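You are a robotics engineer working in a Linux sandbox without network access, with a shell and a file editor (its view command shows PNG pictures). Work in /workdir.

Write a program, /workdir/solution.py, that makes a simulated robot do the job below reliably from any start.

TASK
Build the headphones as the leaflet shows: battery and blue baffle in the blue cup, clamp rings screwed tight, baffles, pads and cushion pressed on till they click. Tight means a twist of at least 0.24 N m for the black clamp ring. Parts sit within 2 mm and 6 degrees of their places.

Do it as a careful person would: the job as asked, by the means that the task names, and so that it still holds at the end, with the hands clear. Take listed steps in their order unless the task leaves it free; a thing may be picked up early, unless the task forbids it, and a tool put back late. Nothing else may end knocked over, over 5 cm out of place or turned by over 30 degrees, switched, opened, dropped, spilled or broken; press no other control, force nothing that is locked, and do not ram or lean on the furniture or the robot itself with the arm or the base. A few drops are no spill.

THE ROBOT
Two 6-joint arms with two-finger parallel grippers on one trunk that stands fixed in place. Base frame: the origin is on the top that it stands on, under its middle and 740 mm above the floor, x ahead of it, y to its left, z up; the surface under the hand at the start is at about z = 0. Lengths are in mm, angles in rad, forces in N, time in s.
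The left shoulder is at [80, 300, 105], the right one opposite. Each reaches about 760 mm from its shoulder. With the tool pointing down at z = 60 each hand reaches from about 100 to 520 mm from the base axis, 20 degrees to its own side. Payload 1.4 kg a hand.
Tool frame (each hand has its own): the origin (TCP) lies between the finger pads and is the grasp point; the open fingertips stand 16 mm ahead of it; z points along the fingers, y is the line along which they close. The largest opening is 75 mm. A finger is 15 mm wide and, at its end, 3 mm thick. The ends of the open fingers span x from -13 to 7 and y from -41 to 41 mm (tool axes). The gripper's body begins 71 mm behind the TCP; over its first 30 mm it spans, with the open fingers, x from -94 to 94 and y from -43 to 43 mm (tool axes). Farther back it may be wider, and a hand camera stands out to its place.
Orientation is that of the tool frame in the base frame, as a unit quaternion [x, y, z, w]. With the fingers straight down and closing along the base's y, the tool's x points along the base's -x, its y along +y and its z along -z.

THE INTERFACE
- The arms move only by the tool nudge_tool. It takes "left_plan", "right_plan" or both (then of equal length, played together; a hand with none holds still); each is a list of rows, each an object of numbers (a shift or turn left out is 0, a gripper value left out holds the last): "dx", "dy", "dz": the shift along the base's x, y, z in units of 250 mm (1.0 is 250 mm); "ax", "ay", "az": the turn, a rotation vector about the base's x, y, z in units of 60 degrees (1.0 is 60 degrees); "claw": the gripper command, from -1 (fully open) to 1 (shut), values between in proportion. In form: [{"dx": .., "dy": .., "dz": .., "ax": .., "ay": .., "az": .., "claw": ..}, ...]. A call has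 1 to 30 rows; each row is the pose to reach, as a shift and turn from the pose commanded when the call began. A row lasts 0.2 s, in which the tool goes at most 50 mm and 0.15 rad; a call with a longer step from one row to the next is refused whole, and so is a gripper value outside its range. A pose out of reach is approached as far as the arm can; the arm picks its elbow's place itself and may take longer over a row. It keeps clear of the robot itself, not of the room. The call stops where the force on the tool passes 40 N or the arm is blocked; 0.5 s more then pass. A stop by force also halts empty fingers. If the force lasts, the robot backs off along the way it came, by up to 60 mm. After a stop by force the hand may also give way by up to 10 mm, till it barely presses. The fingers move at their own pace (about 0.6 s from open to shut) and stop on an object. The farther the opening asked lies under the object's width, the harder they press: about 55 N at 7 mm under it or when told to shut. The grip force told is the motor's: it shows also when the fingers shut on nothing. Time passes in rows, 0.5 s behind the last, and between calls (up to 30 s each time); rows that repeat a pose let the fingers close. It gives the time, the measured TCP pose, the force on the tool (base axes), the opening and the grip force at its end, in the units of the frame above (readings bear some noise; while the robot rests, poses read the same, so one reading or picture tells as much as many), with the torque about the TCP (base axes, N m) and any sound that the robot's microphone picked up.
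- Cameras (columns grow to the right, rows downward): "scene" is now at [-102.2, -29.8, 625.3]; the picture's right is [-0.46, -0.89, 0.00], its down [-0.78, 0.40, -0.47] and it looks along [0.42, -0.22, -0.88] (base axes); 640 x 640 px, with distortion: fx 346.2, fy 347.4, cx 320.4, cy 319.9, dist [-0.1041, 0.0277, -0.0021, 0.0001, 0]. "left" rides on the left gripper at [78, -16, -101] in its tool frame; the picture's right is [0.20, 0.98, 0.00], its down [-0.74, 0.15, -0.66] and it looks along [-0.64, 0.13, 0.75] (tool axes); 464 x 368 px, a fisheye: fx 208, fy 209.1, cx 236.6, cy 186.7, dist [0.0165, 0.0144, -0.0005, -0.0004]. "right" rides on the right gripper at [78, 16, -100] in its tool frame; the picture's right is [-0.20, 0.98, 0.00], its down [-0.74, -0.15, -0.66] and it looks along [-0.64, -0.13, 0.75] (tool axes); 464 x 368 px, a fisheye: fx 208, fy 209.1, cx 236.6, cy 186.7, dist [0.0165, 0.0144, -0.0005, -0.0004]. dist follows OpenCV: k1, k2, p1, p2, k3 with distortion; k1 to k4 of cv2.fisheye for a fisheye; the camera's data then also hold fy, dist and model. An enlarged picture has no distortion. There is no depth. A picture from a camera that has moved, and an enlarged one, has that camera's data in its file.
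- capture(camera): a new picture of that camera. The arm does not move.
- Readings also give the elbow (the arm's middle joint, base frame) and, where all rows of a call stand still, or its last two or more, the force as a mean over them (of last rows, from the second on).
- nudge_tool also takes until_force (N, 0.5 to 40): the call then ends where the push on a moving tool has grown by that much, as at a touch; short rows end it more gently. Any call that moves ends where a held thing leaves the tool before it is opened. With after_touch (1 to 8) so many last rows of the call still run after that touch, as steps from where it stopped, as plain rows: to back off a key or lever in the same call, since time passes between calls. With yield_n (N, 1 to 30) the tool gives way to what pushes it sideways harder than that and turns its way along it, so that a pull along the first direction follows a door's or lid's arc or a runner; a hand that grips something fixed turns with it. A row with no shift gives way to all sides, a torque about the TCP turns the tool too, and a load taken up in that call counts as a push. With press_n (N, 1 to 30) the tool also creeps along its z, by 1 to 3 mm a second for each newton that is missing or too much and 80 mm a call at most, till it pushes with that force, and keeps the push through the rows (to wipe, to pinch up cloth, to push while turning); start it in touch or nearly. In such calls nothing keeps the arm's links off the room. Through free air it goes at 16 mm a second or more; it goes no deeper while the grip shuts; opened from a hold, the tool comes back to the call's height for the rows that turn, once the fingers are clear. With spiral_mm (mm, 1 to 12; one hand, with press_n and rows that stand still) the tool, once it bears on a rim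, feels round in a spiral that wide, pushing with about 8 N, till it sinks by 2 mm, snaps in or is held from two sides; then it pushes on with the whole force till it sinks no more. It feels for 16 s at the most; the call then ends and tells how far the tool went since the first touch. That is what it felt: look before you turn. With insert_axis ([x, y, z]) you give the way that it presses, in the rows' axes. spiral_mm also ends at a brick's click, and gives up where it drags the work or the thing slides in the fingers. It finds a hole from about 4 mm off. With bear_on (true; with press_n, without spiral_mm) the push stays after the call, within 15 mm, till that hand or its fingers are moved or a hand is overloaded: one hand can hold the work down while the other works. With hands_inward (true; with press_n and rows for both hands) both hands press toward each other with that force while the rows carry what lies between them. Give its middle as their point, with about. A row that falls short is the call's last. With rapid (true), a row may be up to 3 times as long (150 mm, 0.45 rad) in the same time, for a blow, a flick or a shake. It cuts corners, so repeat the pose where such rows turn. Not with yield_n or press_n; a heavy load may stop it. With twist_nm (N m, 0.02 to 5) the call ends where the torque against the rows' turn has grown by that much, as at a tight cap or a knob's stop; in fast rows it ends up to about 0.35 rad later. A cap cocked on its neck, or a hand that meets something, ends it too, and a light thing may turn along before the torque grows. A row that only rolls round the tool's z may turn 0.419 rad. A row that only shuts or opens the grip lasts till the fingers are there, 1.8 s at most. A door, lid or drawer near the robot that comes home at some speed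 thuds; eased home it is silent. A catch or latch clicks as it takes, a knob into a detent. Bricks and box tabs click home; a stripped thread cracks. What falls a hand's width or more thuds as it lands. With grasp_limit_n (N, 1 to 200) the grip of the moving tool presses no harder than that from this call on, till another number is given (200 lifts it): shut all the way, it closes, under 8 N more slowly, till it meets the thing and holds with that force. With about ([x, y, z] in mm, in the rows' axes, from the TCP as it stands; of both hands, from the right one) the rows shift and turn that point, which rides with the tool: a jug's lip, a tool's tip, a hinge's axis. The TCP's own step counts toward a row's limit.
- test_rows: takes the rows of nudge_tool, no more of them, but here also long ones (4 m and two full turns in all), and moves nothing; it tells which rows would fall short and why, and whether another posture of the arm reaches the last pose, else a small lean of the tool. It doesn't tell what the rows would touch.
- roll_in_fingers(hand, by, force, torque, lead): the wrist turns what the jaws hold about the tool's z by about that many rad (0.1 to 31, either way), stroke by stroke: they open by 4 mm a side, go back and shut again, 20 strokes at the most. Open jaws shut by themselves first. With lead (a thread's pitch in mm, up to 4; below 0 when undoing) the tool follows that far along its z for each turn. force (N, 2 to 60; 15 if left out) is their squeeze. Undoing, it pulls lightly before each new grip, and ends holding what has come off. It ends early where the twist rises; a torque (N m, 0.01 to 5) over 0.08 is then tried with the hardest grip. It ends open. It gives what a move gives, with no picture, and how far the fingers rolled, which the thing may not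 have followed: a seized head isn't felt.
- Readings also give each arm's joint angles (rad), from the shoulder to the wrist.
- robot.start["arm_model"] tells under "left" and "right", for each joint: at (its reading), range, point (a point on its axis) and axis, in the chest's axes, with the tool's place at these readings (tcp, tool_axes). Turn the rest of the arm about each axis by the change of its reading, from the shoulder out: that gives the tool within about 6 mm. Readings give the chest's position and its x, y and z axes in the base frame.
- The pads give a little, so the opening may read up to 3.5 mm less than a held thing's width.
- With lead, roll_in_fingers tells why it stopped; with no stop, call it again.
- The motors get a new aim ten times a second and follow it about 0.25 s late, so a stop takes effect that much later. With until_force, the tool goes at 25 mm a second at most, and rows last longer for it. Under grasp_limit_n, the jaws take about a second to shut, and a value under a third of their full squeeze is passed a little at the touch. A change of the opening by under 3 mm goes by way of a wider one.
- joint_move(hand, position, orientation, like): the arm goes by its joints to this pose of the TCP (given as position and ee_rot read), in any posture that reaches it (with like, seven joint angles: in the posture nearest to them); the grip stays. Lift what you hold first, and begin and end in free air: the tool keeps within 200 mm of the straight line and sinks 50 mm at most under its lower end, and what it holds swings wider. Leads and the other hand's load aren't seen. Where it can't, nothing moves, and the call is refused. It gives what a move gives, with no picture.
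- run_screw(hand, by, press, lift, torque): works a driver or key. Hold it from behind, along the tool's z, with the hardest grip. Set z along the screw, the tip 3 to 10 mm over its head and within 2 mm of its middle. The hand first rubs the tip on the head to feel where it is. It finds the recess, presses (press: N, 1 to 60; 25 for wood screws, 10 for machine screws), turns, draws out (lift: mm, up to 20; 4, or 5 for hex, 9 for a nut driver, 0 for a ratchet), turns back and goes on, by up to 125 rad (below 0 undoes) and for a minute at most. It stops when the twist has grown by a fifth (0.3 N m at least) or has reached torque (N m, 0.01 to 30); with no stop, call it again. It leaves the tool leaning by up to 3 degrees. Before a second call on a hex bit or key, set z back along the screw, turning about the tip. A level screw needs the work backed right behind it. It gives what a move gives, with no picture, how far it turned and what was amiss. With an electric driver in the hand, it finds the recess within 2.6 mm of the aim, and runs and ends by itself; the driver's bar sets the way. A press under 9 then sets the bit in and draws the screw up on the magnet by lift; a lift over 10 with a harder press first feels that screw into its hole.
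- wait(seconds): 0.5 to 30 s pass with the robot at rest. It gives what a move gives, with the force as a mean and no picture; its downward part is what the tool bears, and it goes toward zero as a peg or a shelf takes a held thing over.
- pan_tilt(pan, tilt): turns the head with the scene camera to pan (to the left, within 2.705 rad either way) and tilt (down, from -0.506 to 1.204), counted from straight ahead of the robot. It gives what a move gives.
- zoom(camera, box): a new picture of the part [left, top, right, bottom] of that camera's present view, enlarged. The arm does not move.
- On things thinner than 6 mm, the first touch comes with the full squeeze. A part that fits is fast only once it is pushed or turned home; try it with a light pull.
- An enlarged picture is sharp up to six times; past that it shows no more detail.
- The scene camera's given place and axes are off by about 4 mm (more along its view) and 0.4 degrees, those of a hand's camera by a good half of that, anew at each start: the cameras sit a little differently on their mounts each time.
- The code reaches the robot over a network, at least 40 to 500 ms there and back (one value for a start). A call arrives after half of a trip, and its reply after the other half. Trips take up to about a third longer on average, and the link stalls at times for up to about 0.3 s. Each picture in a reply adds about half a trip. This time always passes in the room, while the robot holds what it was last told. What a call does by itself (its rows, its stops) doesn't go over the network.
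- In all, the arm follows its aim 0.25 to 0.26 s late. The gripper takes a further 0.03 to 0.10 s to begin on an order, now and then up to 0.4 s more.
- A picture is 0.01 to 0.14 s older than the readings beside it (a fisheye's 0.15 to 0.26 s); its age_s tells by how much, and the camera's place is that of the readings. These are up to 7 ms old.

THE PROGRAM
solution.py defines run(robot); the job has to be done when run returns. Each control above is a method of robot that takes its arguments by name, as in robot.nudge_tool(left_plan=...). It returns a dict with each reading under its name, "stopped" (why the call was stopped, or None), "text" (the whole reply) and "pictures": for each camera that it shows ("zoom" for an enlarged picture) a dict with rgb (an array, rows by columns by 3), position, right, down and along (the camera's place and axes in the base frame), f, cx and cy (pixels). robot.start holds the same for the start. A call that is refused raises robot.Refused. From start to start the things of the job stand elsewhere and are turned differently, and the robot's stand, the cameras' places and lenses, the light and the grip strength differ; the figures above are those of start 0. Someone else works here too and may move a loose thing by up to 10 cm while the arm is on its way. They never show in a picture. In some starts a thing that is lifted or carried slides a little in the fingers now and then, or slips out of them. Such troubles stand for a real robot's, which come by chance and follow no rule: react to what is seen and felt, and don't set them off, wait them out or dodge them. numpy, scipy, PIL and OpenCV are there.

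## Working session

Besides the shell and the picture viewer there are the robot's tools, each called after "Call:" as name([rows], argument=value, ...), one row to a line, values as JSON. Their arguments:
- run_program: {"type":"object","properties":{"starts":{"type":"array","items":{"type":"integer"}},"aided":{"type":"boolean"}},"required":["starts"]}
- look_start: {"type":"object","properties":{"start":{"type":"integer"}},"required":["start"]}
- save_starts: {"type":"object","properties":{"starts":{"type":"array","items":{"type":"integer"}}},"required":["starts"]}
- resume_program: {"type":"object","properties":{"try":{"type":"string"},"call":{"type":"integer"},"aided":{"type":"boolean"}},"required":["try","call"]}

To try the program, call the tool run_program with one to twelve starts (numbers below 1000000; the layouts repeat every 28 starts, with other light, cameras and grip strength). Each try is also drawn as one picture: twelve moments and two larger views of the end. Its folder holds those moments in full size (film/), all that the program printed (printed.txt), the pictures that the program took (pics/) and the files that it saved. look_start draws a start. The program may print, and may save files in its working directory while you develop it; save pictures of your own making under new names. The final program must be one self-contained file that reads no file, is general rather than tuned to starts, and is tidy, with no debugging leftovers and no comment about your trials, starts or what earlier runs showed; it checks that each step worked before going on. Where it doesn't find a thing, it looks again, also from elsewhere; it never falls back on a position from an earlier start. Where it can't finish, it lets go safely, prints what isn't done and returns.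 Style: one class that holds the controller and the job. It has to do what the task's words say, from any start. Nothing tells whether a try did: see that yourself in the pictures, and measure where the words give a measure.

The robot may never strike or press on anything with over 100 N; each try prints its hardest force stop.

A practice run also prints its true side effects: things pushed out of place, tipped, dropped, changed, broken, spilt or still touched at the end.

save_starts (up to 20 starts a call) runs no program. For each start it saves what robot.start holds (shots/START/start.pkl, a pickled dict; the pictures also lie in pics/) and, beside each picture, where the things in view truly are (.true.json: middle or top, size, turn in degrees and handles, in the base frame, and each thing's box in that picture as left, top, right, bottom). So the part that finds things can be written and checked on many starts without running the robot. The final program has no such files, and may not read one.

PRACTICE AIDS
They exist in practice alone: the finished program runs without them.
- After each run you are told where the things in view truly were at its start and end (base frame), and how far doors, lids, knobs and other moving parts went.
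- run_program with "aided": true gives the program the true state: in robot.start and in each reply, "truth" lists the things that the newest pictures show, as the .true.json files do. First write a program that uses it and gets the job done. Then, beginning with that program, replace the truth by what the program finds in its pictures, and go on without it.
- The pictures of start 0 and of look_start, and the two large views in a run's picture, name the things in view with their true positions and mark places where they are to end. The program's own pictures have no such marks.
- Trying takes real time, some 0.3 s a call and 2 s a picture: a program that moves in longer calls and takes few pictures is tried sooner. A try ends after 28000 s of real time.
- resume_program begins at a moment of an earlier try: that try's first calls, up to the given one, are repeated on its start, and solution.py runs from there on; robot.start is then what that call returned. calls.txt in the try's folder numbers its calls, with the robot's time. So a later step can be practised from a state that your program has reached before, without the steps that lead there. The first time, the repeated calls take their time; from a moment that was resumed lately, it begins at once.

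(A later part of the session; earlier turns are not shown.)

```bash
cd /workdir; ls; wc -l src/*.py; df -h /workdir | tail -1
```

```text
ck
dev
old
pics
runs
shots
solution.py
src
start0
   90 src/10_math.py
   86 src/20_shape.py
  185 src/25_parts.py
  191 src/30_vision.py
   59 src/40_kin.py
  171 src/50_arm.py
  250 src/60_plan.py
  168 src/70_look.py
  121 src/80_find.py
  270 src/90_job.py
 1591 total
/dev/vda        252G  2.7G   79G   4% /
```

```bash
cd /workdir; cat src/10_math.py src/20_shape.py src/25_parts.py
```

```text
"""Builds the headphones of the leaflet with two arms, guided by the head camera and the hand cameras.

Every part is described by a few solids.  Fitting their outlines to a picture gives its pose.  The fixed cups
calibrate the arms, so all motion is planned in true poses.  Lengths are in mm, angles in rad.
"""
from itertools import product
from types import SimpleNamespace as Record

import cv2
import numpy as np
from numpy import pi
from numpy.linalg import inv, norm
from scipy.spatial.transform import Rotation


# ---------------------------------------------------------------- poses

def pose(shift=(0, 0, 0), turn=(0, 0, 0)):
    """4x4 pose from a shift and a rotation vector."""
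    T = np.eye(4)
    T[:3, :3] = cv2.Rodrigues(np.array(turn, float))[0]
    T[:3, 3] = shift
    return T


def axes_pose(origin, axes):
    """4x4 pose from an origin and three nearly orthogonal axes."""
    u, _, v = np.linalg.svd(np.array(axes, float).T)
    T = pose(origin)
    T[:3, :3] = u @ v
    return T


def twist(T):
    """Shift and rotation vector of poses, as six numbers each."""
    sine = (T[..., [2, 0, 1], [1, 2, 0]] - T[..., [1, 2, 0], [2, 0, 1]]) / 2
    cosine = (T[..., 0, 0] + T[..., 1, 1] + T[..., 2, 2] - 1) / 2
    return np.concatenate([T[..., :3, 3], unit(sine) * np.arctan2(norm(sine, axis=-1), cosine)[..., None]], -1)


def change(old, new):
    """Shift and turn, in the base's axes, that take one pose to another."""
    step = twist(new @ inv(old))
    step[..., :3] = new[..., :3, 3] - old[..., :3, 3]
    return step


def moved(T, step):
    """The pose after such a shift and turn."""
    return pose(T[:3, 3] + step[:3], step[3:]) @ pose(-T[:3, 3]) @ T


def yaw(angle):
    return pose(turn=(0, 0, angle))


def tilt(T):
    """Angle of the z axes of poses from upright."""
    return np.arccos(np.clip(T[..., 2, 2], -1, 1))


def carry(T, points):
    """Points moved by a pose (or by each of several poses)."""
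    return points @ np.swapaxes(T[..., :3, :3], -1, -2) + (T[:3, 3] if T.ndim == 2 else T[..., None, :3, 3])


def unit(v):
    return v / (norm(v, axis=-1, keepdims=True) + 1e-12)


def dot(a, b):
    return (a * b).sum(-1)


def nearest(a, b):
    """Least distance between two sets of points (or between each pair of such sets)."""
    squares = dot(a, a)[..., None] + dot(b, b)[..., None, :] - 2 * a @ np.swapaxes(b, -1, -2)
    return np.sqrt(abs(squares.min((-1, -2))))


def grid(low, high):
    """Level points, 4 mm apart, between two corners."""
    return np.mgrid[low[0]:high[0]:4., low[1]:high[1]:4., 0:1].reshape(3, -1).T


def spread(*sigmas):
    """Covariance of independent errors."""
    return np.diag(np.square(np.array(sigmas, float)))


# ---------------------------------------------------------------- shapes

ALL, TOP, OUTER, INNER_TOP, OUTER_TOP = (0, 0, 0), (0, 0, 1), (1, 0, 0), (-1, 0, 1), (1, 0, 1)


def block(x, y, z, tint=(0, 0, 0), edges=ALL, rho=0.):
    """A solid box with its edges rounded by rho.  edges names the faces whose edges show (None: no edge does)."""
    return Record(round=False, at=(0, 0), box=np.array([x, y, z], float), tint=tint, rho=rho, edges=edges)


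def hoop(r, z, tint=(0, 0, 0), edges=ALL, rho=0., span=pi, at=(0, 0)):
    """A solid ring (a disc if r is one number), or an arc of +-span of one, round the upright axis through at."""
    r = r if np.ndim(r) else (-r, r)
    return Record(round=True, at=at, box=np.array([r, (-span, span), z], float), tint=tint, rho=rho, edges=edges)


def edge_samples(solid, edges, pitch):
    """Rows of (point, tangent, the two face normals, rounding) along those edges of a solid."""
    middle, half = solid.box.mean(1), np.diff(solid.box)[:, 0] / 2
    scale = np.array([1, solid.box[0, 1] if solid.round else 1, 1])
    closed = solid.round and half[1] >= pi
    core = np.maximum(half - solid.rho / scale * [1, not closed, 1], 0)
    for along in [1] if closed else range(3):
        a, b = [k for k in range(3) if k != along]
        count = int(np.ceil(2 * core[along] * scale[along] / pitch - .01))
        for sa, sb in (-1, -1), (-1, 1), (1, -1), (1, 1):
            corner = np.zeros(3)
            corner[[a, b]] = sa, sb
            if edges is None or corner @ edges < np.abs(edges).sum():
                continue
            points = np.tile(middle + corner * core, (count, 1))
            points[:, along] += core[along] * ((2 * np.arange(count) + 1) / max(count, 1) - 1)
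            for u, v, z in points:
                if solid.round and u <= 0:
                    continue
                c, s = (np.cos(v), np.sin(v)) if solid.round else (1, 0)
                frame = np.array([[c, s, 0], [-s, c, 0], [0, 0, 1]])
                point = [solid.at[0] + u * c, solid.at[1] + u * s, z] if solid.round else [u, v, z]
                yield np.r_[point, frame[along], sa * frame[a], sb * frame[b], solid.rho]


def bounds(solid):
    """x, y, radius and top of an upright cylinder round a solid."""
    if solid.round:
        return *solid.at, solid.box[0, 1], solid.box[2, 1]
    return *solid.box.mean(1)[:2], norm(np.diff(solid.box)[:2]) / 2, solid.box[2, 1]


def shape(*solids):
    edges = np.array([row for solid in solids for row in edge_samples(solid, solid.edges, 3)]).reshape(-1, 13)
    cylinders = np.array([bounds(solid) for solid in solids])
    return Record(solids=solids, edges=edges, tints=np.array([solid.tint for solid in solids], float),
                  cylinders=cylinders, reach=(norm(cylinders[:, :2], axis=1) + cylinders[:, 2]).max())


def skin(model):
    """Points all over the edges of a shape."""
    rows = np.array([row for solid in model.solids for row in edge_samples(solid, ALL, 5)])
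    return np.unique(np.vstack([rows[:, :3] + rows[:, 12:] * face for face in (rows[:, 6:9], rows[:, 9:12])]), axis=0)


def shifted(model, shift, with_edges=True):
    """The solids of a shape made of hoops, set elsewhere."""
    return [Record(**{**vars(solid), 'at': tuple((solid.at + shift[:2]).tolist()),
                      'box': solid.box + [[0], [0], [shift[2]]], 'edges': solid.edges if with_edges else None})
            for solid in model.solids]


def distances(model, points):
    """Signed distance of the points from each solid of a shape (first axis: the solids)."""
    px, py, z = np.moveaxis(points, -1, 0).astype(np.float32)
    out = []
    for solid in model.solids:
        x, y = px - solid.at[0], py - solid.at[1]
        r = np.sqrt(x * x + y * y)
        (mu, mv, mz), (hu, hv, hz) = solid.box.mean(1).tolist(), (np.diff(solid.box)[:, 0] / 2).tolist()
        gaps = [abs((r if solid.round else x) - mu) - hu, abs(z - mz) - hz]
        if not solid.round:
            gaps.append(abs(y - mv) - hv)
        elif hv < pi:
            gaps.append((abs(np.arctan2(y, x)) - hv) * r)
        gaps = np.array(gaps) + np.float32(solid.rho)
        out.append(np.sqrt((np.maximum(gaps, 0) ** 2).sum(0)) + np.minimum(gaps.max(0), 0) - solid.rho)
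    return np.array(out)


# ---------------------------------------------------------------- the kit, the board and the hand

BROWN, GOLD, GREEN, ORANGE = (1, 0, -1), (.5, .5, -1), (-1, 1, 0), (1, .3, -1.3)
WHITE, BLACK, GREY = (.6, .6, .6), (-.6, -.6, -.6), (0, 0, 0)
TINT = {'blue': (-1, 0, 1), 'red': (1, -.5, -.5)}

# The places where parts go, from the middle of the headphone frame on top of the board.
PLACES = {'blue': pose((-70, 66, 0)), 'red': pose((-70, -66, 0)), 'band': pose((115.2, 0, 0))}
BOARD_TOP = 12
OVER = np.array([0, 0, 25.])                                # the point of a place that a camera is aimed at
ROUND = 24                                                  # the turns of a round part that are tried


def cup_shape(tint):
    return shape(hoop((37, 39.9), (21.6, 22.2), tint, TOP), hoop((37.1, 44), (3, 21.5), BLACK, None),
                 hoop((40, 41.9), (21, 30), BLACK, None), hoop((41.2, 41.9), (21, 31), BLACK, OUTER_TOP),
                 hoop((41.9, 43), (25, 31), WHITE, None), hoop((42, 46.05), (17, 25.6), WHITE, OUTER_TOP),
                 hoop((45, 46.1), (20, 23.6), tint, (1, 0, -1)), hoop(38, (0, 3.1), BLACK, None))


def baffle_shape(tint):
    return shape(hoop((19, 40), (1.3, 3.2), tint, OUTER), hoop((20.45, 23.5), (2, 10.1), tint, TOP),
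                 hoop((17.95, 21), (.1, 8), tint, (-1, 0, 0)))


def frame_shape(models):
    return shape(*[solid for place in PLACES for solid in shifted(models[place], PLACES[place][:3, 3])])


BARE = {'blue': cup_shape(TINT['blue']), 'red': cup_shape(TINT['red']),
        'band': shape(hoop((78.3, 82.1), (0, 27.8), WHITE, TOP, span=1.2, at=(-80.3, 0)))}
CLAMP = [hoop((17.5, 26.2), (40.2, 42.2), BLACK, (-1, 0, 0)), hoop(17.45, (38, 40.25), WHITE, None)]
POCKET = shape(*[block((x - .9, x + .9), (-20.3, 20.3), (3, 5.5), edges=None) for x in (-14.4, 14.4)],
               *[block((-15.3, 15.3), (y - .9, y + .9), (3, 5.5), edges=None) for y in (-19.4, 19.4)],
               *[hoop(2, (3, 18), edges=None, at=(x, y)) for x in (-18, 18) for y in (-18, 18)])
GROUND = shape(block((-168, 152), (-400, 400), (-12, 0), edges=None),
               *[hoop(22.5, (-12, 4), edges=None, at=(-50, y)) for y in (-288, 288)])
FIXTURES = shape(*[hoop((46, 62), (0, 22), edges=None, at=(-70, y)) for y in (-66, 66)],
                 *[block((-24, 62), (y - 12, y + 12), (0, 28), edges=None) for y in (-72, 72)],
                 *[hoop(24, (0, 8), edges=None, at=(-130, y)) for y in (-280, 280)],
                 block((127, 134), (-336, -304), (0, 6), edges=None))
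ROOM = shape(block((-900, 900), (-900, -600), (-12, 900), edges=None),
             block((-20, 900), (645, 900), (-12, 900), edges=None))
TRUNK = shape(*[block((34, 86), (y - 97, y + 97), (-9, 50), edges=None) for y in (-300, 300)],
              block((-150, 30), (-30, 30), (-9, 600), edges=None))
LEAFLET, LEAFLET_AT = shape(block((0, 99), (-212, 220), (0, 300), edges=None)), pose((173, 0, -12), (0, .47, 0))


def kind(model, colour, girth, seat, entry, grips, symmetry=ROUND, seat_yaw=0., play=1.7, clicks=False, leans=(0,),
         proud=0.):
    """colour: its logarithm against the board's, girth mm from the middle; seat: the height of its place over the
    board; entry: how far above that it meets the rim it has to pass; grips: (pose of the point between the
    fingertips, whose y they close along; width gripped); symmetry: in how many turns it is the same; play: how far
    aside it may sit; leans: the angles about its y at which it lies still; proud: how far it is screwed down."""
    points = skin(model)
    low, high = points.min(0), points.max(0)
    return Record(model=model, colour=np.array(colour), girth=girth, seat=pose((0, 0, seat), (0, 0, seat_yaw)),
                  entry=entry, grips=grips, symmetry=symmetry, clicks=clicks, leans=leans, skin=points,
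                  middle=(low + high) / 2, radius=(high - low)[:2].max() / 2, slim=(high - low)[:2].min() / 2,
                  height=high[2], play=play, proud=proud)


def symmetries(kind):
    return np.array([yaw(2 * pi * k / kind.symmetry) for k in range(kind.symmetry)])


def aligned(kind, T, other):
    """Of the poses in which a part is the same as in T, that nearest to another pose."""
    R, step = inv(T) @ other, 2 * pi / kind.symmetry
    angle = np.arctan2(R[1, 0] - R[0, 1], R[0, 0] + R[1, 1])
    return T @ yaw(angle if kind.symmetry == ROUND else round(angle / step) * step)


def middle(part):
    return carry(part.pose, part.kind.middle)


def across(widths, height):
    """Grips through the middle of a part: along its y, then each a quarter turn on."""
    return [(pose((0, 0, height)) @ yaw(k * pi / 2), width) for k, width in enumerate(widths)]


def mid_arc(radius, height, turns, width):
    """Grips at the middle of the cushion's arc; anywhere else it would swing in the fingers."""
    return [(pose((radius - 80.3, 0, height)) @ turn, width) for turn in turns]


ARC = dict(span=.584, at=(-80.3, 0))
KINDS = {
    'battery': kind(shape(block((-18, 18), (-13, 13), (0, 9), rho=1.3),
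                          block((-18.02, -12.4), (-13.02, 13.02), (0, 9.02), ORANGE, None, 1.3),
                          block((-17, -12.4), (-12, 12), (8.5, 9.03), ORANGE, OUTER_TOP)),
                    (.58, .57, .56), 6, 3.1, 2.4, across((26, 36, 26, 36), 5), 1, -pi / 2, 1.1),
    'module': kind(shape(block((-18, 18), (-13.05, 13.05), (0, 2.4), GREEN, rho=1.1),
                         block((-12, 12), (-12, 12), (1.4, 9.2), GOLD, rho=1.1)),
                   (.36, .18, -.57), 7, 3.1, 2.4, across((24, 24), 5.2), 2, -pi / 2, 1.1),
    'felt': kind(shape(hoop(22, (0, 7.8), GOLD, rho=1.1)), (.58, .5, .19), 12, 12.1, 6, across([44], 3)),
    'blue baffle': kind(baffle_shape(TINT['blue']), (-.5, -.11, .34), 26, 22.2, 9, across([47], 4.8), clicks=True),
    'red baffle': kind(baffle_shape(TINT['red']), (.4, -.6, -.72), 26, 22.2, 9, across([47], 4.8), clicks=True),
    'driver': kind(shape(hoop(18.25, (9, 14.3), GOLD, TOP), hoop((18.35, 19.4), (9, 15.45), GREY, INNER_TOP, .2),
                         hoop((18.27, 20), (6.3, 14), GREY, None), hoop(15, (0, 9), GOLD, None)),
                   (.27, .01, -.85), 10, 23.6, 3, across([40], 11)),
    'grille': kind(shape(hoop(22.1, (0, 5.3))), (.37, .34, .27), 12, 34.9, 5, across([45], 0) + across([45], 1.3)),
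    'ring': kind(shape(hoop((24, 26.8), (0, 14.2), edges=(1, 0, -1)), hoop((17.5, 26.2), (14, 15.1), edges=TOP)),
                 (-.9, -.9, -.93), 22, 27.1, 13, across([54], 5), proud=3.4),
    'pad': kind(shape(hoop((29.2, 47.15), (5.8, 29.7), BROWN, rho=7.6), hoop((38, 45.7), (7.7, 16), BROWN, None),
                      hoop((43.5, 45.8), (0, 7.7), edges=OUTER)),
                (.12, -.28, -.61), 38, 26, 7, [(pose((0, y, 18.5)), 19) for y in (38.2, -38.2)], clicks=True),
    'cushion': kind(shape(hoop((67.3, 77.8), (0, 30.2), BROWN, rho=2.1, **ARC),
                          hoop((83.9, 86.5), (7.8, 31), BROWN, rho=.9, **ARC),
                          hoop((76.8, 85.5), (28, 31), BROWN, TOP, .9, **ARC)),
                    (.01, -.38, -.73), 7, 0, 20, mid_arc(76.9, 19, (yaw(pi / 2), yaw(-pi / 2)), 20)
                    + mid_arc(72.5, 15.5, [pose(turn=(0, -pi / 2, 0)) @ yaw(k * pi / 2) for k in (1, -1)], 31),
                    1, clicks=True, leans=(0, .73, pi / 2)),
}

CUP = Record(colour=np.full(3, -1.2), girth=27, radius=52)
TABLE = np.array([.45, .42, .33])                           # its colour against the board's

STEPS = [('battery', 'blue'), ('module', 'red'), ('felt', 'red'), ('felt', 'blue'), ('blue baffle', 'blue'),
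         ('red baffle', 'red'), ('driver', 'red'), ('driver', 'blue'), ('grille', 'blue'), ('grille', 'red'),
         ('ring', 'red'), ('screw', 'red'), ('ring', 'blue'), ('screw', 'blue'), ('pad', 'blue'), ('pad', 'red'),
         ('cushion', 'band')]
RUN_TWIST, PROOF_TWIST = .4, .35                            # N m; both well over the 0.24 that is tight

TIP = np.array([.5, 0, 16])                                 # the middle between the fingertips, in tool axes
RISE = 40                                                   # from how far above a grip is approached
HOPELESS = 100
DETOURS = sorted(product((0, 80, -80, 160, -160), (0, 70, 140, -70)), key=norm)
HAND_BODY = np.array([*product((-90, -40, 15), (-62, 0, 62), (-60, -85)), *product((62, 96), (-28, 28), (-85, -148)),
                      *product((-74, -14), (-30, 30), (-150, -200, -260))], float)
TIP_OUTLINE = np.array([(5.9, 6, -1.3), (5.95, 2.9, 15.7), (5.95, 0, 15.7), (-4.85, 0, 15.7), (-16.5, 0, 2.7)])


def claw(opening):
    return float(1 - np.clip(opening, 0, 75) / 37.5)


def grip_pose(grip, pitch):
    """Pose of the tool at a grip, leaning by pitch about the closing line.  The fingers' lowest corner is at the
    grip's height, and near its middle."""
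    aside = np.clip(8 * pitch, -3, 3)
    return grip @ pose((0, 0, (5.5 - abs(aside)) * abs(np.sin(pitch))), (0, pi - pitch, 0)) @ pose(-TIP - [aside, 0, 0])


def backed_off(T, distance):
    """Tool poses moved up, square to the closing line."""
    T = T.copy()
    T[..., :3, 3] += distance * unit([0, 0, 1] - T[..., :3, 1] * T[..., 2:3, 1])
    return T


def finger_section(h):
    """A finger's range in x, and its thickness, h above its tip."""
    return -5 - .88 * h, 6 + .12 * h, np.maximum(3 + .18 * h, .5 * h - 2.5)


def hand_distance(points, opening):
    """About the distance of points, given in tool axes, from the fingers and the gripper's body."""
    x, y, h = points[..., 0], abs(points[..., 1]) - opening / 2, TIP[2] - points[..., 2]
    back, front, thickness = finger_section(h)
    fingers = np.max([(back - x) * .75, x - front, -y, y - thickness, -h], 0)
    return np.minimum(fingers, np.maximum(75 - h, x - 15))


def hand_points(opening):
    """Points on the fingers, the gripper's body, the camera and the wrist, in tool axes."""
    points = []
    for h in 0, 3, 7, 12, 18, 26, 36, 50:
        back, front, thickness = finger_section(h)
        points += [(x, side * (opening / 2 + y), TIP[2] - h) for x in np.linspace(back, front, 3 + h // 8)
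                   for y in (0, thickness) for side in (1, -1)]
    return np.vstack([points, HAND_BODY])


def tip_outline(opening):
    """Outline rows of both fingertips, in tool axes."""
    rows = []
    for side in 1, -1:
        corners = (TIP_OUTLINE + [0, opening / 2, 0]) * [1, side, 1]
        for a, b, count in zip(corners[:-1], corners[1:], (14, 3, 8, 12)):
            rows += [np.r_[p, unit(a - b) * side, unit(np.array(BLACK))] for p in np.linspace(a, b, count + 2)[1:-1]]
    return np.array(rows)
```

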